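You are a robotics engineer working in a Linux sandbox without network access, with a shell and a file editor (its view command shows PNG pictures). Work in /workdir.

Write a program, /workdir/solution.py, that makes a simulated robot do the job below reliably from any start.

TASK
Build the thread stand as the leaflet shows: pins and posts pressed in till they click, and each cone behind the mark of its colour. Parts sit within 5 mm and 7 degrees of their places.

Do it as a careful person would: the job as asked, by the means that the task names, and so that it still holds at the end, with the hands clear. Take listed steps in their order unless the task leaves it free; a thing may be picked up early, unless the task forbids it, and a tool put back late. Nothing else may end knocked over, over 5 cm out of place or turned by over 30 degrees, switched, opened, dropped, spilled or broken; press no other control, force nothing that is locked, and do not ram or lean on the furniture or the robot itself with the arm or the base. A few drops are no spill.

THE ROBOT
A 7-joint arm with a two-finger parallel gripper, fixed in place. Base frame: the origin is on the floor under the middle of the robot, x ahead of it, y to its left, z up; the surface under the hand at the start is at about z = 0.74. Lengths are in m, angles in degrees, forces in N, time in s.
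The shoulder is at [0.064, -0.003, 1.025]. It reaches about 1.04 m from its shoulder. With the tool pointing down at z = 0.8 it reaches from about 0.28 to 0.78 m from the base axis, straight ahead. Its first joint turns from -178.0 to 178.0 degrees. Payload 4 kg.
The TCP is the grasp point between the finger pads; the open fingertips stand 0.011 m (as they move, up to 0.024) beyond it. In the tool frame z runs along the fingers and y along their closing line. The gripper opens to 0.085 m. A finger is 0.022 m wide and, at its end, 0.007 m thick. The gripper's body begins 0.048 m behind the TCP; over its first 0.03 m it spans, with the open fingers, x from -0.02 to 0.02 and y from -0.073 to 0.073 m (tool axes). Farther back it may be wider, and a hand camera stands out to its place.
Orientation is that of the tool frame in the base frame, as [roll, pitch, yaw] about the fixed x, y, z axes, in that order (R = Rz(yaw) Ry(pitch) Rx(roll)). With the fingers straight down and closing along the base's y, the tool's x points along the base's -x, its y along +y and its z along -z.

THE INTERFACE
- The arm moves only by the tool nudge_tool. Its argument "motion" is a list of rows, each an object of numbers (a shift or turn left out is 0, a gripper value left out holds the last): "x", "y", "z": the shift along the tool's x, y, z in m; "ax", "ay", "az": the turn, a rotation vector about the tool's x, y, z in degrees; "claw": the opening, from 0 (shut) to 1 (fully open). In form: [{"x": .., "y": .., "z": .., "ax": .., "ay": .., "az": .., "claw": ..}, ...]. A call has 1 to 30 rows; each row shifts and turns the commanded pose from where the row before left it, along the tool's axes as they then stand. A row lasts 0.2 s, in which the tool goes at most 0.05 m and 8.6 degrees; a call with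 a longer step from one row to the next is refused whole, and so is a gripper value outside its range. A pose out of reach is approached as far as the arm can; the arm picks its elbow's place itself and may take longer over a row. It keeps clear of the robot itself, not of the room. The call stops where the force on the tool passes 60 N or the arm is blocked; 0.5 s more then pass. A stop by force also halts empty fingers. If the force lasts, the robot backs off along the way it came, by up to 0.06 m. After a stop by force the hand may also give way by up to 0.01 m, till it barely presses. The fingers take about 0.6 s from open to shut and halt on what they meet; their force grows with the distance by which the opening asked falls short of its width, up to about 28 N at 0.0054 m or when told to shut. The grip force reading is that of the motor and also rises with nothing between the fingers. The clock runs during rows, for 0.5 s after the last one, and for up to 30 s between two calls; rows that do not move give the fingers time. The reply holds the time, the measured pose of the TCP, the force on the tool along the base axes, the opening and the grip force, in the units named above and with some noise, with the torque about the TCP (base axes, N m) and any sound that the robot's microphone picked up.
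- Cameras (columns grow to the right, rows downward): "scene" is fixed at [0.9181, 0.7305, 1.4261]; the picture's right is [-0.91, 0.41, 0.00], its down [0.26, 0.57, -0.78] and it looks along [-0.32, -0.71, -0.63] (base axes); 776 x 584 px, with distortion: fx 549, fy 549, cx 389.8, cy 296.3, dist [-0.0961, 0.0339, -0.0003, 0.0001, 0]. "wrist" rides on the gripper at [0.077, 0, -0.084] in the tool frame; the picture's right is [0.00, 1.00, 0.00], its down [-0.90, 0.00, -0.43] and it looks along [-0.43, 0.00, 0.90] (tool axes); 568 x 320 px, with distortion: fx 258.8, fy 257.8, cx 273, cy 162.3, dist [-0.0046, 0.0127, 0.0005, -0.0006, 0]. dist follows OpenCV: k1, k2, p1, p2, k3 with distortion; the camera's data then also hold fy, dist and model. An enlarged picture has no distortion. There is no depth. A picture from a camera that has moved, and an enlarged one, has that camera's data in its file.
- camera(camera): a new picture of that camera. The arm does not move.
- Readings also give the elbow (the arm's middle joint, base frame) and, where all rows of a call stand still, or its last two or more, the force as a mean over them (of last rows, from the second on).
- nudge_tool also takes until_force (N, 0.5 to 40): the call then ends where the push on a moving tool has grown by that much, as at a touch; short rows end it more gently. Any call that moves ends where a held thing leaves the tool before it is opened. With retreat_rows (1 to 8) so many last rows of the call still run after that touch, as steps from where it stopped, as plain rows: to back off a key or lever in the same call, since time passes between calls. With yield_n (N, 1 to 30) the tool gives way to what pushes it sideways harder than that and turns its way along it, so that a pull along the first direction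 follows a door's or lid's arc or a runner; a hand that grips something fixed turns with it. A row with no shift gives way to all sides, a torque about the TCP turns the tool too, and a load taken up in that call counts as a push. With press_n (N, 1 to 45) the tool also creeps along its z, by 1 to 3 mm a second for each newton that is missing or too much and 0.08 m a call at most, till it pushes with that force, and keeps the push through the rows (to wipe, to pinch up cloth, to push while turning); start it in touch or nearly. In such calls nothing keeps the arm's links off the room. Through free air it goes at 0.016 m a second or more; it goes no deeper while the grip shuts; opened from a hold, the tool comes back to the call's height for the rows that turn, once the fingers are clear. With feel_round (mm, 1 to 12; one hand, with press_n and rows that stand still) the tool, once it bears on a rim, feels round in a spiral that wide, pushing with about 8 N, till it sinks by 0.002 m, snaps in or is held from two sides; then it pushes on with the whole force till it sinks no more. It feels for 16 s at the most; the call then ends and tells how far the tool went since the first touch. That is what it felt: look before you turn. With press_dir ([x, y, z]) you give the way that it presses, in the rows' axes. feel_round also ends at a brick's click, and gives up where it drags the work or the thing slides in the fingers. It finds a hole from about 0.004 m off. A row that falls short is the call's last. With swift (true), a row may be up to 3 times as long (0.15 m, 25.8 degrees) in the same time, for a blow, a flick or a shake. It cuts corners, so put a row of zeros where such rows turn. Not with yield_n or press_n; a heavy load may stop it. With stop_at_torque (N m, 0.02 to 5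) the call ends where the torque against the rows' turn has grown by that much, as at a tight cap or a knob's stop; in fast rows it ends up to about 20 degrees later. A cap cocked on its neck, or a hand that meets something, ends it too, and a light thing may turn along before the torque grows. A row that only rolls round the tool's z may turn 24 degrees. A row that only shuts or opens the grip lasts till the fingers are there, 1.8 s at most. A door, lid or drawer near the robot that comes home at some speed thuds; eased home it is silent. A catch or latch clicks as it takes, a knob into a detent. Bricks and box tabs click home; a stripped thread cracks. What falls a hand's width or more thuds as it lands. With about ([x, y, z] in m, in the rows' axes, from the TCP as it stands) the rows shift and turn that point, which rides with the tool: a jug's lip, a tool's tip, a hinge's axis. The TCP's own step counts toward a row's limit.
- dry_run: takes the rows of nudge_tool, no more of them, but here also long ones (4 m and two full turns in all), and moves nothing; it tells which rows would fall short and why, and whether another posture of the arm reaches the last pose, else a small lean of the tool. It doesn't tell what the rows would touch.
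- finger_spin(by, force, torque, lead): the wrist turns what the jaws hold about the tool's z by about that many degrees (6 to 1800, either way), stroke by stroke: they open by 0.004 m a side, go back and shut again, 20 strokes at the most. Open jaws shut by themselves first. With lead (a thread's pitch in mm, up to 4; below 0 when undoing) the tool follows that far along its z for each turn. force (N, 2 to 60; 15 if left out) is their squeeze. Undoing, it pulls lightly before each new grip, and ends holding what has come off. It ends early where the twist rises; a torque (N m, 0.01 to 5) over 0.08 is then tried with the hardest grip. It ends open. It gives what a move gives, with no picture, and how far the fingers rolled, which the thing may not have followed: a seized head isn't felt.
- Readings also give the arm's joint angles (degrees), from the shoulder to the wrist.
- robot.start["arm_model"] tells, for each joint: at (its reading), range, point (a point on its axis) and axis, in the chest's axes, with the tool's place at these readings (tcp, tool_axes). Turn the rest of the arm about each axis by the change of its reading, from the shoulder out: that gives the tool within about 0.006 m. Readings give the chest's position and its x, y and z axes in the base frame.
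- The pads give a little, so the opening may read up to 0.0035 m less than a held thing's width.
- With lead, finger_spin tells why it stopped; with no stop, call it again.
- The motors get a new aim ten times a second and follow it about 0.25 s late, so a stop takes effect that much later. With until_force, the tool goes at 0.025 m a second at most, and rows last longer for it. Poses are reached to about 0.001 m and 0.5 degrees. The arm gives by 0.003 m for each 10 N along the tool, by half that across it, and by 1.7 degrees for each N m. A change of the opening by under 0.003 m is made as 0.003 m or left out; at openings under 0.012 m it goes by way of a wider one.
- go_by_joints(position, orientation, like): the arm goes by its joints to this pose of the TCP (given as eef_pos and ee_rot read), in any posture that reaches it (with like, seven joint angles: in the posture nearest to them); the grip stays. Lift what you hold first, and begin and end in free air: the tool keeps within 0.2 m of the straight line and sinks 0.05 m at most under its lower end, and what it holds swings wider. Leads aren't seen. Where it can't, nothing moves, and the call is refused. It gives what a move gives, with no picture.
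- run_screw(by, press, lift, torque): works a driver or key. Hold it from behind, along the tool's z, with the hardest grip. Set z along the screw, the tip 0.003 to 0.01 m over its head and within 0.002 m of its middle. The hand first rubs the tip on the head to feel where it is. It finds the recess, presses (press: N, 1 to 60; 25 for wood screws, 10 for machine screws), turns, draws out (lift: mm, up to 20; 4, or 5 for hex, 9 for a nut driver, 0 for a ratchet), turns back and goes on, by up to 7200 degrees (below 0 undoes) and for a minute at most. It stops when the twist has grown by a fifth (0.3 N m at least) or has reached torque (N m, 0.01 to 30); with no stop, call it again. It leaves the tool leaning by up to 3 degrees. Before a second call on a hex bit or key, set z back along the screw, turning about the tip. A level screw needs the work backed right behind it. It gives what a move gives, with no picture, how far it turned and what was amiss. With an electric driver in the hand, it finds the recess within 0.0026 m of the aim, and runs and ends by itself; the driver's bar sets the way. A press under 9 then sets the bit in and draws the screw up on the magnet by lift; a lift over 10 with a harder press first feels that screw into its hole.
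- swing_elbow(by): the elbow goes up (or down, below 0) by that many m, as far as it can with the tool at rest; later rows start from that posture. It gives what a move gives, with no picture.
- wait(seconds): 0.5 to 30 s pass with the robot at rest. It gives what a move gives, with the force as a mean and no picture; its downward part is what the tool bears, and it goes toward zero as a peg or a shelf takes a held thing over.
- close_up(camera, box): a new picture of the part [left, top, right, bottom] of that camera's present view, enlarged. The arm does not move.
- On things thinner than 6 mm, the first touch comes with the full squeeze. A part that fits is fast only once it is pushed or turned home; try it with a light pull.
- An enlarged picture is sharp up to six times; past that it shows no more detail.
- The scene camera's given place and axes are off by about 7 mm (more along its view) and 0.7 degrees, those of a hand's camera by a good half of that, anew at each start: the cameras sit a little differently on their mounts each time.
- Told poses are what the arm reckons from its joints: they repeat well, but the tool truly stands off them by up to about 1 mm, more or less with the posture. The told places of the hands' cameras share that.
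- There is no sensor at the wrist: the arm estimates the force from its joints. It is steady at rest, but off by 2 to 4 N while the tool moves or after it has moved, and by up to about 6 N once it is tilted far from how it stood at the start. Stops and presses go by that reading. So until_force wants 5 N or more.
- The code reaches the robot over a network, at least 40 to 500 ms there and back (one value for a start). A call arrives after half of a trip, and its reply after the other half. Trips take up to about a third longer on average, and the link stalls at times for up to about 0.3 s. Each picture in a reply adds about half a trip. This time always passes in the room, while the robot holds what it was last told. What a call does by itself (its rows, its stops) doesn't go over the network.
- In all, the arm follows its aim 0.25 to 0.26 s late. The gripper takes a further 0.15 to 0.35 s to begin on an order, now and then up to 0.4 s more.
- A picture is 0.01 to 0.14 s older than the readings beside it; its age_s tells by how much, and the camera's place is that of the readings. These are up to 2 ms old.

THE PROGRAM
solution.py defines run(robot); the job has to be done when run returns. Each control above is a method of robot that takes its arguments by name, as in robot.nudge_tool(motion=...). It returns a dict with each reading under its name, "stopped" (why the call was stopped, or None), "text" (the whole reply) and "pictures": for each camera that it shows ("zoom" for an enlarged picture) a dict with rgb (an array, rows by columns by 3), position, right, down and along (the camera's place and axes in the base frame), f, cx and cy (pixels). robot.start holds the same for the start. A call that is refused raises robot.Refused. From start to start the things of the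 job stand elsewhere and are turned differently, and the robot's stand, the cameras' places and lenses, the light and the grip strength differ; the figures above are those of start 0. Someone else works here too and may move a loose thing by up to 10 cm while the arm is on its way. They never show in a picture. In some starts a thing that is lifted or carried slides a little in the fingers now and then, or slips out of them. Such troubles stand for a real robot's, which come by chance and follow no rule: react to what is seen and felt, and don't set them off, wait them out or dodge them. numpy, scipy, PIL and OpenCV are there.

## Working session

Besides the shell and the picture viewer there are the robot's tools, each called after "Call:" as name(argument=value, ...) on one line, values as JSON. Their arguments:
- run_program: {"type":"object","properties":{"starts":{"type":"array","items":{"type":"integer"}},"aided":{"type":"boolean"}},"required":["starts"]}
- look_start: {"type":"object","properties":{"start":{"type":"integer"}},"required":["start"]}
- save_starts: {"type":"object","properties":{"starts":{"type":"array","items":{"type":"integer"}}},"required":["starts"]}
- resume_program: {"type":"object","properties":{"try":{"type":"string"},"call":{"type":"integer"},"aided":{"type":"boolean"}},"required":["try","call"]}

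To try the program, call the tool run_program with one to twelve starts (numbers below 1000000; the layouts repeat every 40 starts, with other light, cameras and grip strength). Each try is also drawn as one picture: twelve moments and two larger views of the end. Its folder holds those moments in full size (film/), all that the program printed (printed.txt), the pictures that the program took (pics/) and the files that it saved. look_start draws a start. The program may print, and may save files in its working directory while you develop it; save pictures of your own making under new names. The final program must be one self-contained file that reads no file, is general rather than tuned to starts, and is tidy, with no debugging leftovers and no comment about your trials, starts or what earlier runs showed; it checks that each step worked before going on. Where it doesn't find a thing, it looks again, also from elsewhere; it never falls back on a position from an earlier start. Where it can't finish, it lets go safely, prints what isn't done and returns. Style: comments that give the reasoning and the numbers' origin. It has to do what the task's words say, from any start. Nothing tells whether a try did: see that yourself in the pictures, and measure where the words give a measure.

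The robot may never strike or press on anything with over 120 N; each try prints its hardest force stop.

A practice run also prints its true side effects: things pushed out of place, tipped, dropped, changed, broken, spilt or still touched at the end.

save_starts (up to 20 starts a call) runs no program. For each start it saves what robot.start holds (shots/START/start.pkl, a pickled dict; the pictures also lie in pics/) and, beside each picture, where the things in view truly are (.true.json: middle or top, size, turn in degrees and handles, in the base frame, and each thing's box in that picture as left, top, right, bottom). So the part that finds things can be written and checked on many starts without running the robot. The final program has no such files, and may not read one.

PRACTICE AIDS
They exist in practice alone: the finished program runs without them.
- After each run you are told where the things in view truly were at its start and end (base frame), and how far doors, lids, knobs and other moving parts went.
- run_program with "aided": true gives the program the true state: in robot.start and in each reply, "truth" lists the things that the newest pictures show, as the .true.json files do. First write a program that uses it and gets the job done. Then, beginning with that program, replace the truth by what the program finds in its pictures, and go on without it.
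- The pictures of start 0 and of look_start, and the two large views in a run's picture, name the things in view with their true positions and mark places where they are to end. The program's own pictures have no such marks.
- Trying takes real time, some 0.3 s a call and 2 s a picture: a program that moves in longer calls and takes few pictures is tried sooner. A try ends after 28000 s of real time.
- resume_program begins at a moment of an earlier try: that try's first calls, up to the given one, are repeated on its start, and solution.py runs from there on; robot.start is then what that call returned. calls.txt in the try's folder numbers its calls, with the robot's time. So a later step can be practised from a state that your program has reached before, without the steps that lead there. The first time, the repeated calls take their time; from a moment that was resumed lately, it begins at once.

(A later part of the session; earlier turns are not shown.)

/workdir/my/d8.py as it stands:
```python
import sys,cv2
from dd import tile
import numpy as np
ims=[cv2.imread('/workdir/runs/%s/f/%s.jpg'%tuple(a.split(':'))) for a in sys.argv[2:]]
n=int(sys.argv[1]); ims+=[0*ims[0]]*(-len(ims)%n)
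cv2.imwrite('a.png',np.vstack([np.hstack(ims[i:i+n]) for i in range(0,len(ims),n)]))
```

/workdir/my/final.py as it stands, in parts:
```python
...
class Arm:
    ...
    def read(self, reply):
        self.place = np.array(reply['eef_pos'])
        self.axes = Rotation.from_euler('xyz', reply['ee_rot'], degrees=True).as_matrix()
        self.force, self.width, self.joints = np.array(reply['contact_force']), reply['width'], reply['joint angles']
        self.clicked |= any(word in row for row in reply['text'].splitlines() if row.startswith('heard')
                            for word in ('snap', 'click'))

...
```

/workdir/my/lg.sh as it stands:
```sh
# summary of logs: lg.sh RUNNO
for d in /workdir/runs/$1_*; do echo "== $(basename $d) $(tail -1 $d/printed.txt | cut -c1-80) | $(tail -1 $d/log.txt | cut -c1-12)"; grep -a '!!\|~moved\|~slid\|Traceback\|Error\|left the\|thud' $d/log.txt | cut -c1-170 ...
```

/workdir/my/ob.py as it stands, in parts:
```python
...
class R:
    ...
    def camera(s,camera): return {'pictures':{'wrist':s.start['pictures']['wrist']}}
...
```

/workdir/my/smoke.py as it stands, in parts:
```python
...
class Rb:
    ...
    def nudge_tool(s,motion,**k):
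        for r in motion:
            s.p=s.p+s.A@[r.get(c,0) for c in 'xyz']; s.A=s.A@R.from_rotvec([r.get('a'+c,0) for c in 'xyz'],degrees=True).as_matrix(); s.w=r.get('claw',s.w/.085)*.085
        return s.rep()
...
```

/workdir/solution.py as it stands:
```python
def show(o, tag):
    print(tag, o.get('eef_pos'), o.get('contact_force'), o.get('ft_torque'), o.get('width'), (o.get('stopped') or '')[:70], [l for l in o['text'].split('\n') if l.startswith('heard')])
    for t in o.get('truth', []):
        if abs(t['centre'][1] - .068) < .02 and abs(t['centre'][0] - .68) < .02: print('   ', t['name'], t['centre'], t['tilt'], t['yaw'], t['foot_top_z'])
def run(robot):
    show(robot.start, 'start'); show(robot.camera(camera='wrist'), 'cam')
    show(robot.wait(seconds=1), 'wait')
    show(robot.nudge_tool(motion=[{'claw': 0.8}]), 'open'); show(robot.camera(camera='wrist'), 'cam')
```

Call:
resume_program(try="024_start219", call=152, aided=true)

```text
start 219: the program ran to its end; ended at 209 s after 4 calls; force stops 0; side effects: none; picture: runs/025_start219/film.png
truly, at the start (base frame, m): thread stand base middle [0.75, -0.01, 0.751], turned 90.0 degrees; felted saucer middle [0.75, -0.225, 0.753], turned 90.0 degrees; cone holder middle [0.75, 0.247, 0.768], turned 90.0 degrees; red overlocker cone middle [0.66, 0.327, 0.803], turned 90.0 degrees; felted saucer middle [0.66, -0.225, 0.753], turned 90.0 degrees; cone holder middle [0.66, 0.247, 0.768], turned 90.0 degrees; yellow overlocker cone middle [0.57, 0.327, 0.803], turned 90.0 degrees; felted saucer middle [0.57, -0.225, 0.753], turned 90.0 degrees; cone holder middle [0.57, 0.247, 0.768], turned 90.0 degrees; blue overlocker cone middle [0.75, 0.327, 0.803], turned 90.0 degrees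; thread guide middle [0.66, -0.365, 0.761], turned 180.0 degrees; spool pin middle [0.75, 0.187, 0.81], turned 90.0 degrees; spool pin middle [0.66, 0.187, 0.81], turned 90.0 degrees; spool pin middle [0.57, 0.187, 0.81], turned 90.0 degrees; tall post middle [0.69, -0.305, 0.864], turned 90.0 degrees; tall post middle [0.59, -0.305, 0.864], turned 90.0 degrees
truly, at the end (base frame, m): thread stand base middle [0.685, -0.01, 0.751], turned 90.0 degrees; felted saucer middle [0.681, 0.067, 0.767], turned 105.0 degrees; cone holder middle [0.75, 0.247, 0.768], turned 90.0 degrees; red overlocker cone middle [0.66, 0.327, 0.803], turned 90.0 degrees; felted saucer middle [0.66, -0.225, 0.753], turned 90.0 degrees; cone holder middle [0.66, 0.247, 0.768], turned 90.0 degrees; yellow overlocker cone middle [0.57, 0.327, 0.803], turned 90.0 degrees; felted saucer middle [0.57, -0.225, 0.753], turned 90.0 degrees; cone holder middle [0.57, 0.247, 0.768], turned 90.0 degrees; blue overlocker cone middle [0.75, 0.327, 0.803], turned 90.0 degrees; thread guide middle [0.66, -0.365, 0.761], turned 180.0 degrees; spool pin middle [0.681, 0.068, 0.811], turned 74.0 degrees; spool pin middle [0.681, -0.01, 0.811], turned 75.0 degrees; spool pin middle [0.681, -0.088, 0.811], turned 75.0 degrees; tall post middle [0.69, -0.305, 0.864], turned 90.0 degrees; tall post middle [0.59, -0.305, 0.864], turned 90.0 degrees
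start [0.6774, 0.0682, 0.7868] [1.2, -1.1, 2.7] [0.14, 0.43, 0.19] 0.0521 stopped in row 27: the force on the tool changed by as much as was ask []
    felted saucer [0.681, 0.067, 0.768] 0 105.0 [0.762, 0.773]
    spool pin [0.681, 0.067, 0.811] 0 74.0 [0.748, 0.873]
cam None None None None  []
    felted saucer [0.681, 0.067, 0.768] 0 105.0 [0.762, 0.773]
    spool pin [0.681, 0.067, 0.811] 0 74.0 [0.748, 0.873]
wait [0.6771, 0.068, 0.7868] [1.1, -1.5, 2.0] [0.14, 0.48, 0.18] 0.0521  []
    felted saucer [0.681, 0.067, 0.768] 0 105.0 [0.762, 0.773]
    spool pin [0.681, 0.068, 0.811] 0 74.0 [0.748, 0.873]
open [0.6771, 0.068, 0.7868] [1.0, -1.4, 1.9] [0.13, 0.46, 0.18] 0.0684  []
    felted saucer [0.681, 0.067, 0.767] 0 105.0 [0.762, 0.773]
    spool pin [0.681, 0.068, 0.811] 0 74.0 [0.748, 0.873]
cam None None None None  []
    felted saucer [0.681, 0.067, 0.767] 0 105.0 [0.762, 0.773]
    spool pin [0.681, 0.068, 0.811] 0 74.0 [0.748, 0.873]
```

```bash
cd /workdir/my; python - <<'EOF'
s=open('../solution.py').read().split('def run')[0]
open('../solution.py','w').write(s+'''def run(robot):
    show(robot.nudge_tool(motion=[{'claw': 0.8}]), 'open'); show(robot.camera(camera='wrist'), 'cam')
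''')
EOF
ls ../runs/024_start219/ ../runs/024_start219/film; sh lg.sh 024_start219 2>/dev/null | head -2; python d8.py 2 024_start219:51 024_start219:52; grep -a 'holder\|blue' ../runs/024_start219/log.txt | grep -a 'touch\|sight\|is_seated' | cut -c1-120 | head -5; grep -a 'sight pin' ../runs/024_start219/log.txt | cut -c1-110
```

```text
../runs/024_start219/:
calls.txt
f
film
film.png
log.txt
pics
printed.txt
solution.py

../runs/024_start219/film:
00_0s.png
01_26s.png
02_58s.png
03_86s.png
04_114s.png
05_143s.png
06_188s.png
07_235s.png
08_294s.png
09_362s.png
10_476s.png
11_582s.png
== 024_start219_*  | 
  306 c218  f70 is_seated holder q 0.77 [0.6813 0.0686 0.7733] d [-1.  -1.5  0.3] lean 0.0 
  339 c241  f76 is_seated holder q 0.75 [ 0.6817 -0.0092  0.7732] d [-0.2 -1.1  0.2] lean 0.0 
  373 c264  f82 is_seated holder q 0.83 [ 0.6821 -0.086   0.773 ] d [ 0.8  0.2 -0. ] lean 0.0 
  392 c276  f86 sight holder q 0.75 [ 0.6819 -0.0861  0.773 ] d [0.5 0.3 0. ] lean 0.0 
  428 c299  f92 sight holder q 0.80 [ 0.6816 -0.0092  0.773 ] d [-0.2 -1.1  0. ] lean 0.0 
  194 c145  f50 sight pin q 0.86 [0.6816 0.069  0.748 ] d [-0.2 -0.1 -0. ] lean 0.1 
  229 c168  f56 sight pin q 0.84 [ 0.6817 -0.0086  0.748 ] d [ 0.3  0.1 -0. ] lean 0.2 
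  260 c189  f62 sight pin q 0.86 [ 0.681  -0.0865  0.748 ] d [ 0.7  0.3 -0. ] lean 0.4 
  290 c207  f68 sight pin q 1.00 [0.6821 0.07   0.748 ] d [-1.6 -0.4 -0. ] lean 0.7 
  322 c230  f74 sight pin q 0.95 [ 0.6819 -0.0078  0.748 ] d [-0.2  1.9 -0. ] lean 0.8 
  356 c253  f80 sight pin q 0.93 [ 0.6813 -0.0863  0.748 ] d [ 0.6  0.2 -0. ] lean 0.3 
```

Call:
resume_program(try="024_start219", call=152, aided=true)

```text
start 219: the program ran to its end; ended at 208 s after 2 calls; force stops 1, the hardest at 93 N; side effects: ts saucer0 is still touched; picture: runs/026_start219/film.png
truly, at the start (base frame, m): thread stand base middle [0.75, -0.01, 0.751], turned 90.0 degrees; felted saucer middle [0.75, -0.225, 0.753], turned 90.0 degrees; cone holder middle [0.75, 0.247, 0.768], turned 90.0 degrees; red overlocker cone middle [0.66, 0.327, 0.803], turned 90.0 degrees; felted saucer middle [0.66, -0.225, 0.753], turned 90.0 degrees; cone holder middle [0.66, 0.247, 0.768], turned 90.0 degrees; yellow overlocker cone middle [0.57, 0.327, 0.803], turned 90.0 degrees; felted saucer middle [0.57, -0.225, 0.753], turned 90.0 degrees; cone holder middle [0.57, 0.247, 0.768], turned 90.0 degrees; blue overlocker cone middle [0.75, 0.327, 0.803], turned 90.0 degrees; thread guide middle [0.66, -0.365, 0.761], turned 180.0 degrees; spool pin middle [0.75, 0.187, 0.81], turned 90.0 degrees; spool pin middle [0.66, 0.187, 0.81], turned 90.0 degrees; spool pin middle [0.57, 0.187, 0.81], turned 90.0 degrees; tall post middle [0.69, -0.305, 0.864], turned 90.0 degrees; tall post middle [0.59, -0.305, 0.864], turned 90.0 degrees
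truly, at the end (base frame, m): thread stand base middle [0.685, -0.009, 0.751], turned 90.0 degrees; felted saucer middle [0.681, 0.068, 0.768], turned 118.0 degrees; cone holder middle [0.75, 0.247, 0.768], turned 90.0 degrees; red overlocker cone middle [0.66, 0.327, 0.803], turned 90.0 degrees; felted saucer middle [0.66, -0.225, 0.753], turned 90.0 degrees; cone holder middle [0.66, 0.247, 0.768], turned 90.0 degrees; yellow overlocker cone middle [0.57, 0.327, 0.803], turned 90.0 degrees; felted saucer middle [0.57, -0.225, 0.753], turned 90.0 degrees; cone holder middle [0.57, 0.247, 0.768], turned 90.0 degrees; blue overlocker cone middle [0.75, 0.327, 0.803], turned 90.0 degrees; thread guide middle [0.66, -0.365, 0.761], turned 180.0 degrees; spool pin middle [0.68, 0.069, 0.813], turned 72.0 degrees; spool pin middle [0.681, -0.009, 0.811], turned 75.0 degrees; spool pin middle [0.681, -0.087, 0.811], turned 75.0 degrees; tall post middle [0.69, -0.305, 0.864], turned 90.0 degrees; tall post middle [0.59, -0.305, 0.864], turned 90.0 degrees
open [0.6779, 0.0687, 0.7872] [-2.4, -0.4, 0.3] [0.15, -0.08, 0.32] 0.054 stopped in row 1: the force on the tool passed its limit at 93 N (the  []
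    felted saucer [0.681, 0.068, 0.768] 0 118.0 [0.762, 0.773]
    spool pin [0.68, 0.069, 0.813] 1 72.0 [0.75, 0.875]
cam None None None None  []
    felted saucer [0.681, 0.068, 0.768] 0 118.0 [0.762, 0.773]
    spool pin [0.68, 0.069, 0.813] 1 72.0 [0.75, 0.875]
```

```bash
cd /workdir/my; ls; wc -l p1.py p2.py p3.py p4.py; cat mk.sh; cat p1.py
```

```text
R9.pkl
a.png
bak
bak2
chk.py
d1.py
d10.py
d11.py
d12.py
d2.py
d3.py
d4.py
d5.py
d6.py
d7.py
d8.py
d9.py
dd.py
dev.py
dr.py
dv.py
ed1.py
ed2.py
ed3.py
ed4.py
ed5.py
ed6.py
ed7.py
ed8.py
ev.py
exl.pkl
final.py
final_old.py
last.sh
leaf.png
lg.sh
lg2.sh
lib0.py
lib1.py
m0.png
m12.png
m18.png
m3.npy
m6.png
mk.sh
mont.py
ob.py
p1.py
p2.py
p3.py
p4.py
parts.png
rp.py
smoke.py
sub.py
t1.py
t10.py
t2.py
t3.py
t4.py
t5.py
t6.py
t7.py
t8.py
t9.py
v.png
vis0.py
xp1.py
xp2.py
  408 p1.py
  261 p2.py
  181 p3.py
  700 p4.py
 1550 total
cd /workdir/my; cat p1.py p2.py p3.py p4.py > final.py; if [ "$1" = final ]; then cp final.py ../solution.py; else cat final.py dev.py > ../solution.py; fi; python -m py_compile ../solution.py; rm -rf ../__pycache__
"""Builds the thread stand: pins, saucers, holders, cones, posts and the guide, in the leaflet's order.

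Everything is found with the wrist camera, whose mount is first calibrated on the holes of the base.
Parts are spotted by colour and then measured by fitting their outlines to enlarged pictures: before
each grasp, again in the hand together with their seat, and once more after they are let go.
Lengths are in m (tables of shapes in mm), angles in degrees, forces in N.
"""
import itertools

import cv2
import numpy as np
from scipy.ndimage import maximum_filter
from scipy.optimize import least_squares
from scipy.spatial.transform import Rotation

MM = 0.001
X, Y, UP = np.eye(3)

TABLE = 0.740                   # from the task
BOARD = TABLE + 0.008           # top of the two boards that the parts come on
DECK = TABLE + 0.022            # top of the base
ROD_FOOT = DECK - 0.014         # the base's holes are 14 mm deep


# ---------------------------------------------------------------- geometry

def turn(vector):
    return Rotation.from_rotvec(vector, degrees=True).as_matrix()


def turn_vector(matrix):
    return Rotation.from_matrix(matrix).as_rotvec(degrees=True)


def length(v):
    return np.linalg.norm(v, axis=-1)


def unit(v):
    return v / np.maximum(length(v), 1e-12)[..., None]


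def bearing(v):
    return np.degrees(np.arctan2(v[1], v[0]))


def wrapped(angle):
    return (angle + 180) % 360 - 180


def yaw_of(axes):
    """The yaw of tool axes, as `hand` takes it."""
    return wrapped(bearing(axes[:, 1]) + 90)


def hand(yaw, tilt):
    """Tool axes with the camera towards `yaw` and the wrist leaning back from it by `tilt`."""
    return turn(yaw * UP) @ turn(-tilt * Y) @ np.diag([1.0, -1.0, -1.0])


# ---------------------------------------------------------------- the parts

HUE = 2                         # the sign of an edge at which the colour changes, as it doesn't at a shadow's


def circle(x, y, z, r, sign, count=32):
    """Edge points as rows of (place, tangent, sign). Sign: 1 bright inside, -1 dark inside, 0 either, or HUE."""
    a = np.arange(count) * 2 * np.pi / count
    c, s, one = np.cos(a), np.sin(a), np.ones(count)
    return np.c_[x + r * c, y + r * s, z * one, -s, c, 0 * one, sign * one]


def line(start, end, sign, count):
    """Edge points along a line whose inside is to its left."""
    start, end = np.array(start), np.array(end)
    places = np.linspace(start, end, 2 * count + 1)[1::2]
    return np.c_[places, np.tile([*unit(end - start), sign], (count, 1))]


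class Round:
    """A turned part: its profile as (height, radius), the rings that show as (height, radius, sign),
    the radii of those that show only on its underside, and the sign of its flanks."""

    def __init__(self, name, profile, rings, underside=(), flanks=0):
        self.name, self.flanks = name, flanks
        self.h, self.r = np.array(profile, float).T * MM
        self.height = self.h[-1]
        self.rings = np.vstack([circle(0, 0, h * MM, r * MM, sign) for h, r, sign in rings])
        self.underside = [circle(0, 0, 0, r * MM, 0) for r in underside]
        heights = np.linspace(0, self.height, int(self.height / 0.008) + 2)
        self.spine = np.c_[0 * heights, 0 * heights, heights]

    def distance(self, p):
        """Distance of points in the part's frame from its surface, below 0 inside."""
        out = length(p[..., :2]) - np.interp(p[..., 2], self.h, self.r)
        beyond = np.maximum(-p[..., 2], p[..., 2] - self.height)
        return np.where((out > 0) & (beyond > 0), np.hypot(out, beyond), np.maximum(out, beyond))

    def balls(self):
        """Balls that trace the surface, as rows of (place, radius)."""
        rims = [circle(0, 0, h, np.interp(h, self.h, self.r) - 0.003, 0, 12)[:, :3] for h in self.spine[:, 2]]
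        places = self.spine if self.r.max() < 0.006 else np.vstack(rims)
        places = np.c_[places[:, :2], np.clip(places[:, 2], 0.004, self.height - 0.004)]
        return np.c_[places, np.full(len(places), 0.004)]

    def edges(self, eye):
        """The rings and the flanks' silhouettes that show from `eye`."""
        rows = np.vstack([self.rings] + (self.underside if eye[2] < 0 else []))
        side_on = abs(unit(eye - self.height / 2 * UP)[2]) < 0.5
        if side_on:     # rings are then mere lines, and the holes in its ends don't show
            rim = length(rows[:, :2]) > 0.6 * np.interp(rows[:, 2], self.h, self.r)
            rows = rows[rim][::2 if self.r.max() > 0.006 else 4] * [1, 1, 1, 1, 1, 1, 0]
        rows = [rows]
        for h0, h1, r0, r1 in zip(self.h, self.h[1:], self.r, self.r[1:]):
            # A sight line grazes a conical flank at this angle from the eye's side.
            cosine = (r0 + (r1 - r0) * (eye[2] - h0) / (h1 - h0)) / max(length(eye[:2]), 1e-6)
            if h1 - h0 > 0.008 and abs(cosine) < 0.95:
                for side in (1, -1):
                    out = turn((bearing(eye) + side * np.degrees(np.arccos(cosine))) * UP) @ X
                    ends = [r0 * out + h0 * UP, r1 * out + h1 * UP][::side]
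                    seen = length(np.cross(ends[1] - ends[0], unit(eye - ends[0])))
                    rows.append(line(*ends, self.flanks, min(int(seen / 0.0015), 48 if side_on else 24)))
        rows = np.vstack(rows)
        rays = rows[:, None, :3] + unit(eye - rows[:, :3])[:, None] * np.geomspace(0.001, 0.2, 20)[:, None]
        return rows[self.distance(rays).min(1) > -0.0001]


class Bar:
    """A flat part that is long along its y: its size, the size of its top, and edge points on that top."""

    def __init__(self, name, size, top, sign, details):
        self.name, self.size, self.details = name, np.array(size) * MM, np.vstack(details)
        self.height = self.size[2]
        x, y = np.array(top) * MM / 2
        corners = np.array([[x, -y, 0], [x, y, 0], [-x, y, 0], [-x, -y, 0]]) + self.height * UP
        self.sides = np.vstack([line(a, b, sign, int(length(b - a) / 0.008))
                                for a, b in zip(corners, np.roll(corners, -1, 0))])
        self.spine = np.linspace([0, -y, self.height / 2], [0, y, self.height / 2], 30)

    def distance(self, p):
        out = np.abs(p - self.height / 2 * UP) - self.size / 2
        return length(np.maximum(out, 0)) + np.minimum(out.max(-1), 0)

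    def balls(self):
        half = self.height / 2
        return np.array([[*(p + s * (self.size[0] / 2 - half) * X), half] for p in self.spine for s in (1, -1)])

    def edges(self, eye):
        """A side whose wall shows is left out: there the wall's foot is the stronger edge."""
        facing = (np.cross(self.sides[:, 3:6], UP) * unit(eye - self.sides[:, :3])).sum(1)
        return np.vstack([self.sides[facing < 0.03], self.details])


class Easel:
    """The leaflet on its easel, as a wedge that rises towards the robot from its lower edge."""
    name, height, slope = 'leaflet', 0.27, np.radians(62)

    def distance(self, p):
        face = p[..., 0] * np.sin(self.slope) + p[..., 2] * np.cos(self.slope)
        crest = np.hypot(np.maximum(p[..., 0] + self.height / np.tan(self.slope), 0), p[..., 2] - self.height)
        return np.maximum(np.where(p[..., 2] > self.height, crest, face), np.abs(p[..., 1]) - 0.31)


# All measured in calibrated enlarged pictures. The base's marks are on its +x side; its holes are
# 4 mm off the middle, away from them.
PIN_HOLES = (0.078, 0.0, -0.078)
POST_HOLES = (0.135, -0.135)
HOLE_ROW = -0.004
HOLES = {**{y: 4.5 for y in PIN_HOLES}, **{y: 5.5 for y in POST_HOLES}}       # radii
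BASE = Bar('base', (90, 304, 22), (86, 300), 1,
           [circle(HOLE_ROW, y, 0.022, r * MM, -1, 16) for y, r in HOLES.items()]
           + [line([0.030, y + 0.016, 0.022], [0.030, y - 0.016, 0.022], -1, 6) for y in PIN_HOLES])
GUIDE = Bar('guide', (22, 292, 10), (22, 292), 0,
            [circle(0, y, 0.010, r * MM, 0, 16) for y in PIN_HOLES for r in (6, 2.8)]
            + [circle(0, y, 0.010, 3.6 * MM, 0, 16) for y in POST_HOLES])
PIN = Round('pin', [(0, 2.5), (3, 4), (122, 4), (125, 2.5)], [(125, 2.5, 0), (122, 4, 0), (3, 4, 0)])
POST = Round('post', [(0, 3.5), (3, 5), (215, 5), (215.01, 3), (230, 3), (233, 1.5)],
             [(215, 5, -1), (215, 3, 1), (230, 3, 0), (233, 1.5, 1), (3, 5, 0)])
SAUCER = Round('saucer', [(0, 27), (9, 27), (9.01, 25.5), (11, 25.5)], [(11, 25.5, 1), (11, 4.6, 0), (9, 27, 0)],
               underside=(27, 4.6))
HOLDER = Round('holder', [(0, 17.5), (14, 17.5), (40, 13.5)], [(40, 13.5, 1), (40, 4.6, 0), (0, 17.5, 0)],
               underside=(4.6,))
CONES = {colour: Round(colour + ' cone', [(0, 23), (8, 23), (8.01, 26), (97, 19.5), (100, 13.5), (110, 12.5)],
                       [(110, 12.5, 0), (110, 9.5, -1), (97, 19.5, 0), (8.01, 26, 0)], underside=(23,), flanks=HUE)
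         for colour in ('red', 'yellow', 'blue')}
SOCKET = Round('socket', [(0, 12), (22, 12)], [(22, 12, 0), (0, 12, 0)])
RODS = (PIN, POST)
WIDTHS = {PIN: 0.008, POST: 0.010, SAUCER: 0.054, HOLDER: 0.035, GUIDE: 0.022,       # between the pads
          **{cone: 0.045 for cone in CONES.values()}}


class Thing:
    """A shape at a place: the middle of its foot and its axes. Below `floor` it is hidden in something."""

    def __init__(self, shape, foot, axes=np.eye(3), floor=0.0):
        self.shape, self.foot, self.axes, self.floor = shape, np.array(foot, float), axes, floor

    def point(self, local):
        return self.foot + np.asarray(local) @ self.axes.T

    def local(self, points):
        return (points - self.foot) @ self.axes

    def distance(self, points):
        return self.shape.distance(self.local(points))

    def balls(self):
        balls = self.shape.balls()
        return np.c_[self.point(balls[:, :3]), balls[:, 3]]

    @property
    def top(self):
        return self.point(self.shape.height * UP)

    @property
    def middle(self):
        return self.point(self.shape.height / 2 * UP)

    @property
    def lowest(self):
        balls = self.balls()
        return (balls[:, 2] - balls[:, 3]).min()

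    @property
    def lean(self):
        return np.degrees(np.arccos(np.clip(self.axes[2, 2], -1, 1)))

    @property
    def lying(self):
        return 45 < self.lean < 135

    @property
    def flipped(self):
        return Thing(self.shape, self.top, self.axes @ turn(180 * X))

    def edges(self, eye):
        rows = self.shape.edges(self.local(eye))
        rows = rows[self.point(rows[:, :3])[:, 2] > self.floor]
        return self.point(rows[:, :3]), rows[:, 3:6] @ self.axes.T, rows[:, 6]

    def moved(self, twist):
        """Shifted by twist[:3] and turned about its foot by twist[3:] (radians)."""
        return Thing(self.shape, self.foot + twist[:3], turn(np.degrees(twist[3:])) @ self.axes, self.floor)

    def shift(self, direction, sigma):
        """A freedom for `fit`: a shift that is likely to be about `sigma` long."""
        return np.r_[direction * sigma, 0, 0, 0]

    def swing(self, axis, sigma, pivot=None):
        """A freedom for `fit`: a turn about `pivot` that is likely to be about `sigma` wide."""
        spin = axis * np.radians(sigma)
        return np.r_[np.cross(spin, 0 * UP if pivot is None else self.foot - pivot), spin]


def centred(shape, middle, axes):
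    return Thing(shape, middle - shape.height / 2 * axes[:, 2], axes)


# ---------------------------------------------------------------- pictures

class Picture:
    """A picture with its camera; `mount` corrects the camera's told place and axes, `white` its colours."""

    def __init__(self, data, mount=np.zeros(6), white=np.ones(3)):
        self.rgb = (data['rgb'] / white).astype(np.float32)
        self.log = np.log(self.rgb + 12)            # contrasts in it are the same in light and in shade
        self.focal = np.array([data['f'], data.get('fy', data['f'])])
        self.centre = np.array([data['cx'], data['cy']])
        self.dist = data.get('dist', np.zeros(5))
        u, _, v = np.linalg.svd(np.array([data['right'], data['down'], data['along']]).T)
        self.told = np.array(data['position']), u @ v
        self.remount(mount)
        self.blockers = np.zeros((0, 4))            # balls (place, radius) that hide what is behind them

    def remount(self, mount):
        place, axes = self.told
        self.eye, self.axes = place + axes @ mount[:3], axes @ turn(np.degrees(mount[3:]))

    def pixel(self, points):
        d = (points - self.eye) @ self.axes
        q = d[..., :2] / np.maximum(d[..., 2:], 0.001)
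        if np.any(self.dist):
            k1, k2, p1, p2, k3 = self.dist
            x, y = q[..., 0], q[..., 1]
            r = x * x + y * y
            gain = 1 + r * (k1 + r * (k2 + r * k3))
            q = np.stack([x * gain + 2 * p1 * x * y + p2 * (r + 2 * x * x),
                          y * gain + p1 * (r + 2 * y * y) + 2 * p2 * x * y], -1)
        return q * self.focal + self.centre

    def shows(self, points, margin=3):
        uv = self.pixel(points)
        return np.all((uv > margin) & (uv < np.array(self.rgb.shape[1::-1]) - 1 - margin), -1)

    def scale(self, points):
        """Pixels per metre at these points."""
        return self.focal[0] / np.maximum((points - self.eye) @ self.axes[:, 2], 0.001)

    def hide_behind(self, things):
        self.blockers = np.vstack([self.blockers] + [t.balls() + [0, 0, 0, 0.002] for t in things])
        return self

    def hidden(self, points):
        centres, radii = self.blockers[:, :3] - self.eye, self.blockers[:, 3]
        along = unit(points - self.eye) @ centres.T
        in_line = length(centres) ** 2 - along ** 2 < radii ** 2
        return (in_line & (along > radii) & (along < length(points - self.eye)[:, None] - radii)).any(1)

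    def outline(self, thing):
        """The thing's edge points in this picture: places, pixels, outward normals and signs."""
        places, tangents, signs = thing.edges(self.eye)
        keep = self.shows(places) & ~self.hidden(places)
        places, uv = places[keep], self.pixel(places[keep])
        along = unit(self.pixel(places + 1e-5 * tangents[keep]) - uv)
        return places, uv, along[:, ::-1] * [-1, 1], signs[keep]


def sample(image, uv):
    uv = uv.astype(np.float32)
    return cv2.remap(image, uv[..., 0], uv[..., 1], cv2.INTER_LINEAR, borderMode=cv2.BORDER_REPLICATE)


def contrast(image, uv, normals, signs, blur):
    """How strong an edge with these normals and signs is at these pixels."""
    image = cv2.GaussianBlur(image, (0, 0), blur)
    step = sample(image, uv - blur * normals) - sample(image, uv + blur * normals)
    light = step.mean(-1)
    return np.select([signs == 0, signs == HUE], [length(step) / np.sqrt(3), length(step - light[..., None])], signs * light)


# ---------------------------------------------------------------- fitting outlines

def displacement(thing, places, twists):
    """How far each of the twists (rows) moves each of the places, to first order."""
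    return twists[:, None, :3] + np.cross(twists[:, None, 3:], places - thing.foot)


def sweep(thing, pictures, freedoms):
    """Tries a grid over three sigmas of the freedoms; gives the amounts at the four peaks of edge under the outline."""
    outlines = [(picture, *picture.outline(thing)) for picture in pictures]
    outlines = [o for o in outlines if len(o[1])]
    if not outlines:
        return []
    travel = 6 * np.max([length(p.pixel(places + displacement(thing, places, freedoms)) - uv).max(1)
                         for p, places, uv, _, _ in outlines], 0)
    pitch = max(1.5, (np.prod(travel + 1) / 6000) ** (1 / len(freedoms)))       # pixels between tries
    counts = [int(t / pitch) // 2 * 2 + 3 for t in travel]
    grid = np.array(list(itertools.product(*[np.linspace(-3, 3, count) for count in counts])))
    total = np.zeros(len(grid))
    for picture, places, _, normals, signs in outlines:
        uv = picture.pixel(places + displacement(thing, places, grid @ freedoms))
        total += np.tanh(contrast(picture.log, uv, normals, signs, max(1.0, pitch / 2)) / 0.15).sum(1)
    total *= 1 - 0.005 * (grid ** 2).sum(1)
    peaks = np.flatnonzero(total == maximum_filter(total.reshape(counts), 3).ravel())
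    return list(grid[peaks[np.argsort(-total[peaks])[:4]]])


def nearest_edges(picture, uv, normals, signs, reach):
    """For each outline point, how far along its normal the best edge is (pixels) and how sure it is."""
    offsets = np.arange(-2 * np.ceil(reach) - 2, 2 * np.ceil(reach) + 2.1) / 2
    tries = uv + offsets[:, None, None] * normals
    steepness = contrast(picture.rgb, tries, normals, signs, 1.0)       # the log would shift a blurred edge
    strength = contrast(picture.log, tries[1:-1], normals, signs, 1.0)
    before, middle, after = steepness[:-2], steepness[1:-1], steepness[2:]
    peaks = (middle >= before) & (middle > after) & (strength > 0.03)   # 3 % is above the grain
    sure = np.tanh(strength / 0.15) * peaks
    best = np.argmax(sure * np.exp(-(offsets[1:-1, None] / reach) ** 2), 0), np.arange(len(uv))
    fine = 0.25 * (before - after)[best] / np.minimum((before - 2 * middle + after)[best], -1e-6)
    return offsets[1:-1][best[0]] + np.clip(fine, -0.25, 0.25), sure[best]


def refine(thing, pictures, freedoms, amounts):
    """Draws the outline onto the edges near it; gives the amounts and the share of the outline that found an edge."""
    for reach in (6, 4, 3, 2, 2, 2):
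        trial = thing.moved(amounts @ freedoms)
        slopes, misses, sure, slack = [], [], [], []
        for picture in pictures:
            places, uv, normals, signs = picture.outline(trial)
            if len(uv):
                nudged = picture.pixel(places + 0.01 * displacement(trial, places, freedoms))
                slopes.append(((nudged - uv) * normals).sum(-1).T / 0.01)
                miss, certainty = nearest_edges(picture, uv, normals, signs, reach)
                misses.append(miss)
                sure.append(certainty)
                slack.append(0.6 + 0.00012 * picture.scale(places))     # grain, and 0.12 mm for the shapes
        if not slopes:
            return amounts, 0.0
        slopes, misses, sure, slack = map(np.concatenate, (slopes, misses, sure, slack))
        step = np.zeros(len(freedoms))
        for width in (reach / 2, 1, 0.5, 0.5):
            # Points count for a third, since neighbours err alike; far ones are another thing's edges.
            weights = sure / slack ** 2 / 3 / (1 + ((misses - slopes @ step) / (width * slack)) ** 2)
            weighted = slopes.T * weights
            step = np.linalg.solve(weighted @ slopes + np.eye(len(step)), weighted @ misses - amounts)
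        amounts = amounts + step
    return amounts, np.mean((sure > 0) & (np.abs(misses - slopes @ step) < slack))


def fit(thing, pictures, freedoms, swept=2):
    """Moves the thing by its freedoms till its outline lies on edges; the first `swept` are searched widely.

    Rings and shadows make false peaks, so several starts are refined. Gives the moved thing and its share.
    """
    freedoms = np.array(freedoms)
    starts = [np.zeros(swept)] + sweep(thing, pictures, freedoms[:swept])
    results = [refine(thing, pictures, freedoms, np.r_[start, np.zeros(len(freedoms) - swept)]) for start in starts]
    amounts, share = max(results, key=lambda result: result[1] - 0.004 * result[0] @ result[0])
    return thing.moved(amounts @ freedoms), share
```

```bash
cd /workdir/my; cat p2.py
```

```text
# ---------------------------------------------------------------- spotting things by colour

CELL = 0.0015                   # of the plan views: about a pixel of a survey picture


def ramp(value, none, full):
    return np.clip((value - none) / (full - none), 0, 1)


def paint(picture, name):
    """How much each pixel looks like that paint, from 0 to 1.

    The ramps lie between the paints' log ratios of red and of blue to green (with the base taken as
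    white), and their log brightness against the picture's median, which is the table's.
    """
    red, blue = picture.log[..., 0] - picture.log[..., 1], picture.log[..., 2] - picture.log[..., 1]
    light = picture.log.mean(2) - np.median(picture.log.mean(2))
    tests = {'white': [ramp(light, 0.15, 0.35), ramp(blue, -0.16, -0.08), ramp(np.abs(red), 0.2, 0.12)],
             'red': [ramp(red, 0.5, 0.7)],
             'yellow': [ramp(blue, -0.42, -0.58), ramp(red, 0.45, 0.35), ramp(light, -0.8, -0.5)],
             'blue': [ramp(blue, 0.2, 0.35)],
             'green': [ramp(red, -0.1, -0.18), ramp(blue, -0.1, -0.18)],
             # The guide's gloss trades colour for brightness.
             'teal': [ramp(light / 2 - red, 0.16, 0.24), ramp(red, -0.02, -0.06), ramp(np.abs(blue), 0.18, 0.1)],
             'wood': [ramp(blue, -0.08, -0.14), ramp(blue, -0.7, -0.6), ramp(red, 0.0, 0.04), ramp(red, 0.55, 0.45)]}
    if name == 'copper':            # the sockets: only a little redder than the wood around them
        wood = cv2.erode(paint(picture, 'wood'), np.ones((3, 3)))
        around = cv2.GaussianBlur(red * wood, (0, 0), 12) / (cv2.GaussianBlur(wood, (0, 0), 12) + 1e-3)
        return wood * np.clip((red - around) / 0.15, -1, 1)
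    if name == 'thin':              # bare rods and holes: unlike both sides 9 pixels (10 mm) off, which are alike
        log, scores = cv2.GaussianBlur(picture.log, (0, 0), 0.8), []
        for step in ((0, 9), (6, 6), (9, 0), (6, -6)):
            one, other = np.roll(log, step, (0, 1)), np.roll(log, np.negative(step), (0, 1))
            scores.append(np.minimum(length(log - one), length(log - other)) - length(one - other))
        return ramp(np.max(scores, 0), 0.02, 0.35).astype(np.float32)
    return np.min(tests[name], 0).astype(np.float32)


def white_of(picture):
    """The colour of white in a picture of the base: that of its palest pixels."""
    pixels = picture.rgb.reshape(-1, 3)
    white = np.median(pixels[pixels.min(1) >= np.percentile(pixels.min(1), 95)], 0)
    return white / white.mean()


def grid(half):
    steps = np.arange(-round(half / CELL), round(half / CELL) + 1) * CELL
    return np.stack(np.meshgrid(steps, steps, [0.0], indexing='ij'), -1)[:, :, 0]


def band(inner, outer, towards=None):
    """A ring between two radii (mm), or its quarter towards a bearing."""
    places = grid(outer * MM) / MM
    ring = (length(places) >= inner) & (length(places) <= outer)
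    return ring if towards is None else ring & (unit(places) @ turn(towards * UP) @ X > 0.7)


def strip(width, span, axes, rim=0):
    """A rectangle along the axes' y, or, with `rim`, a frame that wide and 4 mm outside it."""
    beyond = (np.abs(grid((span / 2 + width / 2 + rim + 4) * MM) @ axes)[..., :2] / MM - [width / 2, span / 2]).max(-1)
    return (beyond > 4) & (beyond <= 4 + rim) if rim else beyond <= 0


def spots(picture, image, z, patterns, least):
    """Places at height z where the image is higher in a pattern's first mask than in all its others.

    Gives (place, index of the pattern), the clearest first.
    """
    middle = picture.eye + picture.axes[:, 2] * (z - picture.eye[2]) / picture.axes[2, 2]
    places = middle + grid(0.39)
    plan = sample(image, picture.pixel(places)) * picture.shows(places, 0).astype(np.float32)
    scores = []
    for masks in patterns:
        means = [cv2.filter2D(plan, -1, (m / m.sum()).astype(np.float32), borderType=cv2.BORDER_CONSTANT)
                 for m in masks]
        scores.append(means[0] - np.max(means[1:], 0))
    which, score = np.argmax(scores, 0), np.max(scores, 0) * picture.shows(places, 8)
    found = []
    while score.max() > least and len(found) < 8:
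        best = np.unravel_index(score.argmax(), score.shape)
        found.append((places[best], which[best]))
        score[length(places - places[best]) < max(0.025, 0.4 * CELL * len(patterns[0][0]))] = 0
    return found


def on_level(thing, sigma):
    """The freedoms of a thing that stands on a level top."""
    turning = [thing.swing(UP, 1.5, thing.middle)] if isinstance(thing.shape, Bar) or thing.lying else []
    return [thing.shift(X, sigma), thing.shift(Y, sigma)] + turning


# For each round part: its paint, the height (mm) that is looked at, the band of radii that shows the
# paint there, the bands that don't, and the least difference between them.
LOOKS = {**{cone: (colour, 99, [(15, 18.5), (0, 9)], 0.48) for colour, cone in CONES.items()},
         SAUCER: ('green', 11, [(7, 23), (30, 35)], 0.55),
         HOLDER: ('white', 40, [(6, 11), (0, 2.5), (22, 27)], 0.62),
         SOCKET: ('copper', 14, [(0, 12)] + [(17, 24, a) for a in range(0, 360, 45)], 0.15)}


def covered(picture, things):
    """The pixels that these things fill, with a margin of 4 pixels."""
    mask = np.zeros(picture.rgb.shape[:2], np.uint8)
    for thing in things:
        uv = picture.pixel(thing.balls()[:, :3])
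        hull = cv2.convexHull(np.clip(uv, -5000, 5000).astype(np.int32))
        cv2.fillConvexPoly(mask, hull, 1)
        cv2.polylines(mask, [hull], True, 1, 8)
    return mask > 0


def find_standing(picture, shape, others):
    """The round things of this shape that stand in the picture, apart from the known `others`."""
    colour, height, bands, least = LOOKS[shape]
    image = paint(picture, colour) * ~covered(picture, others)
    found = spots(picture, image, BOARD + height * MM, [[band(*b) for b in bands]], least)
    return [Thing(shape, place - height * MM * UP) for place, _ in found]


# How each part shows from above when it has fallen: a paint, the width and length (mm) of the patch that
# has it, and the angles between its axis and the vertical that go with that look.
FALLEN = {PIN: [('thin', 6, 120, [90])],
          POST: [('thin', 7, 220, [90])],
          SAUCER: [('green', 36, 36, [0]), ('thin', 6, 6, [180])],
          HOLDER: [('white', 26, 32, [90, 0, 180]), ('thin', 6, 6, [0, 180])],
          GUIDE: [('teal', 18, 280, [0])],
          **{cone: [(colour, 40, 84, [90, 0])] for colour, cone in CONES.items()}}


def changes(picture, before):
    """How much each pixel has changed since an earlier picture from the same place, from 0 to 1."""
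    now, then = (cv2.GaussianBlur(p.log, (0, 0), 0.8) for p in (picture, before))
    now = now - np.median(now - then, (0, 1))
    near = np.ones((3, 3))          # the arm comes back to about a pixel
    excess = np.maximum(now - cv2.dilate(then, near), cv2.erode(then, near) - now).max(2)
    return cv2.dilate(ramp(excess, 0.04, 0.12), np.ones((5, 5)))


def find_fallen(picture, before, shape, others):
    """New patches that may be a fallen part of this shape; for each, the ways in which it may lie there."""
    new = changes(picture, before) * ~covered(picture, others)
    for colour, width, span, leans in FALLEN[shape]:
        headings = [turn(a * UP) for a in range(-90, 90, 1 + 300 // span)]     # 3 mm apart at the ends
        patterns = [[strip(width, span, axes), strip(width, span, axes, rim=5)] for axes in headings]
        ways = range(0, 360, 45 if shape is HOLDER else 180)
        z = BOARD + min(WIDTHS[shape], shape.height) / 2 - 0.004
        for place, which in spots(picture, paint(picture, colour) * new, z, patterns, 0.25)[:3]:
            yield [centred(shape, place, headings[which] @ turn(way * UP) @ turn(lean * X))
                   for lean in leans for way in (ways if lean == 90 else [0])]


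def measure_fallen(guess, pictures):
    """The pose near a rough guess that fits the pictures, and its share.

    The first picture, from above, gives the place and the heading; the others then give height and slope.
    """
    sight = unit(guess.middle - pictures[0].eye)
    across = unit(np.cross(sight, guess.axes[:, 2 if guess.lying else 1]))
    along = np.cross(sight, across)
    half = length(guess.balls()[:, :3] - guess.middle).max()
    spin = np.degrees(0.004 / half)
    part, _ = fit(guess, pictures[:1], [guess.shift(across, 0.003), guess.swing(sight, spin, guess.middle),
                                        guess.shift(along, 0.004)], swept=2 if half > 0.1 else 3)
    along = part.axes[:, 2] if part.lying else along
    part, _ = fit(part, pictures[:1], [part.shift(along, 0.1 * half), part.shift(across, 0.001)], swept=1)
    for wide in (1, 0, 0.3):        # heights and slopes are searched, then the place, then the first again
        slopes = [part.swing(axis, max(8 * wide, 1), part.middle) for axis in (across, along)]
        shifts = [part.shift(across, 0.0015), part.shift(along, 0.002)]
        part, share = fit(part, pictures, [part.shift(sight, max(0.012 * wide, 0.003)),
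                                           *(slopes + shifts if wide else shifts + slopes),
                                           part.swing(sight, spin, part.middle)], swept=3)
    # What would be sunk in the table, or is mostly hidden, is some other thing's shadow.
    in_sight = np.mean([np.mean(~picture.hidden(part.edges(picture.eye)[0])) for picture in pictures])
    return part, share * min(in_sight / 0.6, 1) * (len(pictures) == 1 or part.lowest > TABLE - 0.005)


def measure_in_hand(part, picture, pads, across):
    """A held part as the picture shows it, and its share; `across` is the closing line of the pads at `pads`.

    It may have slid out of the fingers a little, or a knock may have turned it between them. Dark parts
    show poorly in the hand, so either must fit clearly better than that it has stayed.
    """
    ahead = np.cross(across, UP)

    def near(guess):
        return fit(guess, [picture], [guess.shift(way, 0.0007) for way in (UP, ahead, across)] + [
            guess.swing(across, 0.5, pads), guess.swing(ahead, 0.1, pads),
            guess.swing(UP, 0.5 if part.shape is GUIDE else 0.01)], swept=3)

    best, low = near(part), part.moved(part.shift(UP, -0.01))
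    for guess, wide in ((low, [low.shift(UP, 0.006), low.shift(ahead, 0.002), low.shift(across, 0.0006)]),
                        (part, [part.shift(UP, 0.007), part.swing(across, 5, pads), part.shift(across, 0.0006)])):
        other = near(fit(guess, [picture], wide + [guess.shift(ahead, 0.001), guess.swing(across, 1, pads)], swept=3)[0])
        best = other if other[1] > best[1] + 0.07 else best
    return best


def find_bar(picture, shape, colour, z):
    """The base or the guide with its foot at height z, its +x side away from the robot; None if not seen."""
    width, span, _ = shape.size / MM
    headings = [turn(a * UP) for a in range(-90, 90, 3)]
    patterns = [[strip(width - 4, span, axes), strip(width, span, axes, rim=8)] for axes in headings]
    for place, which in spots(picture, paint(picture, colour), z + shape.height, patterns, 0.4)[:1]:
        thing = Thing(shape, place - shape.height * UP, headings[which])
        thing, share = fit(thing, [picture], on_level(thing, 0.004), swept=3)
        if share > 0.4 and picture.shows(thing.point(shape.spine)).all():
            return thing
    return None


def find_leaflet(picture, base):
    """The leaflet's lower edge: the sharpest step from dark to pale on the way from the base to the robot."""
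    xs = np.arange(base.foot[0] - 0.07, 0.3, -0.002)
    places = np.stack(np.meshgrid(xs, np.linspace(-0.05, 0.05, 21), [TABLE], indexing='ij'), -1)[:, :, 0]
    light = np.median(sample(picture.log, picture.pixel(places)).mean(2), 1)
    steps = [light[i:i + 8].mean() - light[max(i - 25, 0):i].max() for i in range(1, len(xs) - 8)]
    return Thing(Easel(), [xs[1 + np.argmax(steps)] + 0.004, 0, TABLE])


def read_marks(picture, base):
    """Which pin hole has which colour in front of it; empty if three marks aren't on the base's +x side."""
    places = base.point([[[0.036, y + along, BASE.height] for along in np.linspace(-0.01, 0.01, 9)] for y in PIN_HOLES])
    shares = {colour: sample(paint(picture, colour), picture.pixel(places)).mean(1) for colour in CONES}
    marks = {PIN_HOLES[share.argmax()]: colour for colour, share in shares.items() if share.max() > 0.4}
    return marks if len(marks) == len(CONES) else {}


def find_hole(picture, base, y):
    """The middle of the mouth of one of the base's holes; None if it isn't seen."""
    radius = HOLES[y]
    mouth = Thing(Round('hole', [(0, radius), (0.01, radius)], [(0.01, radius, -1)]),
                  base.point([HOLE_ROW, y, BASE.height]))
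    sight = mouth.foot - picture.eye
    # Blur and glare change the hole's apparent size, so it may slide along the line of sight in the fit.
    seen, share = fit(mouth, [picture], on_level(mouth, 0.001) + [mouth.shift(sight, 0.1)])
    ray = seen.foot - picture.eye
    return picture.eye + ray * sight[2] / ray[2] if share > 0.65 else None


def find_mount(pictures, base):
    """How the camera truly sits on the hand: so that all the pictures agree on where the base's holes are."""
    sightings = []
    for picture in pictures:
        seen, _ = fit(base, [picture], on_level(base, 0.004) + [base.shift(UP, 0.005)], swept=4)
        mouths = {y: find_hole(picture, seen, y) for y in HOLES}
        sightings += [(picture, y, picture.pixel(mouth)) for y, mouth in mouths.items() if mouth is not None]
    if len(sightings) < 3 * len(pictures):
        return None

    def misses(unknowns):
        mount, (x, y, spin) = unknowns[:6], unknowns[6:]
        moved = base.moved(np.array([x, y, 0, 0, 0, spin]))
        for picture in pictures:
            picture.remount(mount)
        pixels = [p.pixel(moved.point([HOLE_ROW, y, BASE.height])) - uv for p, y, uv in sightings]
        # The task gives the mount to about 4 mm, more along the view, and 0.4 degrees; holes show to 0.2 pixels.
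        return np.r_[np.ravel(pixels) / 0.2, mount[:3] / [0.004, 0.004, 0.007], mount[3:] / np.radians(0.4)]

    result = least_squares(misses, np.zeros(9), x_scale=MM, loss='soft_l1', f_scale=2)
    return result.x[:6] if np.median(np.abs(result.fun)) < 2 else None
```

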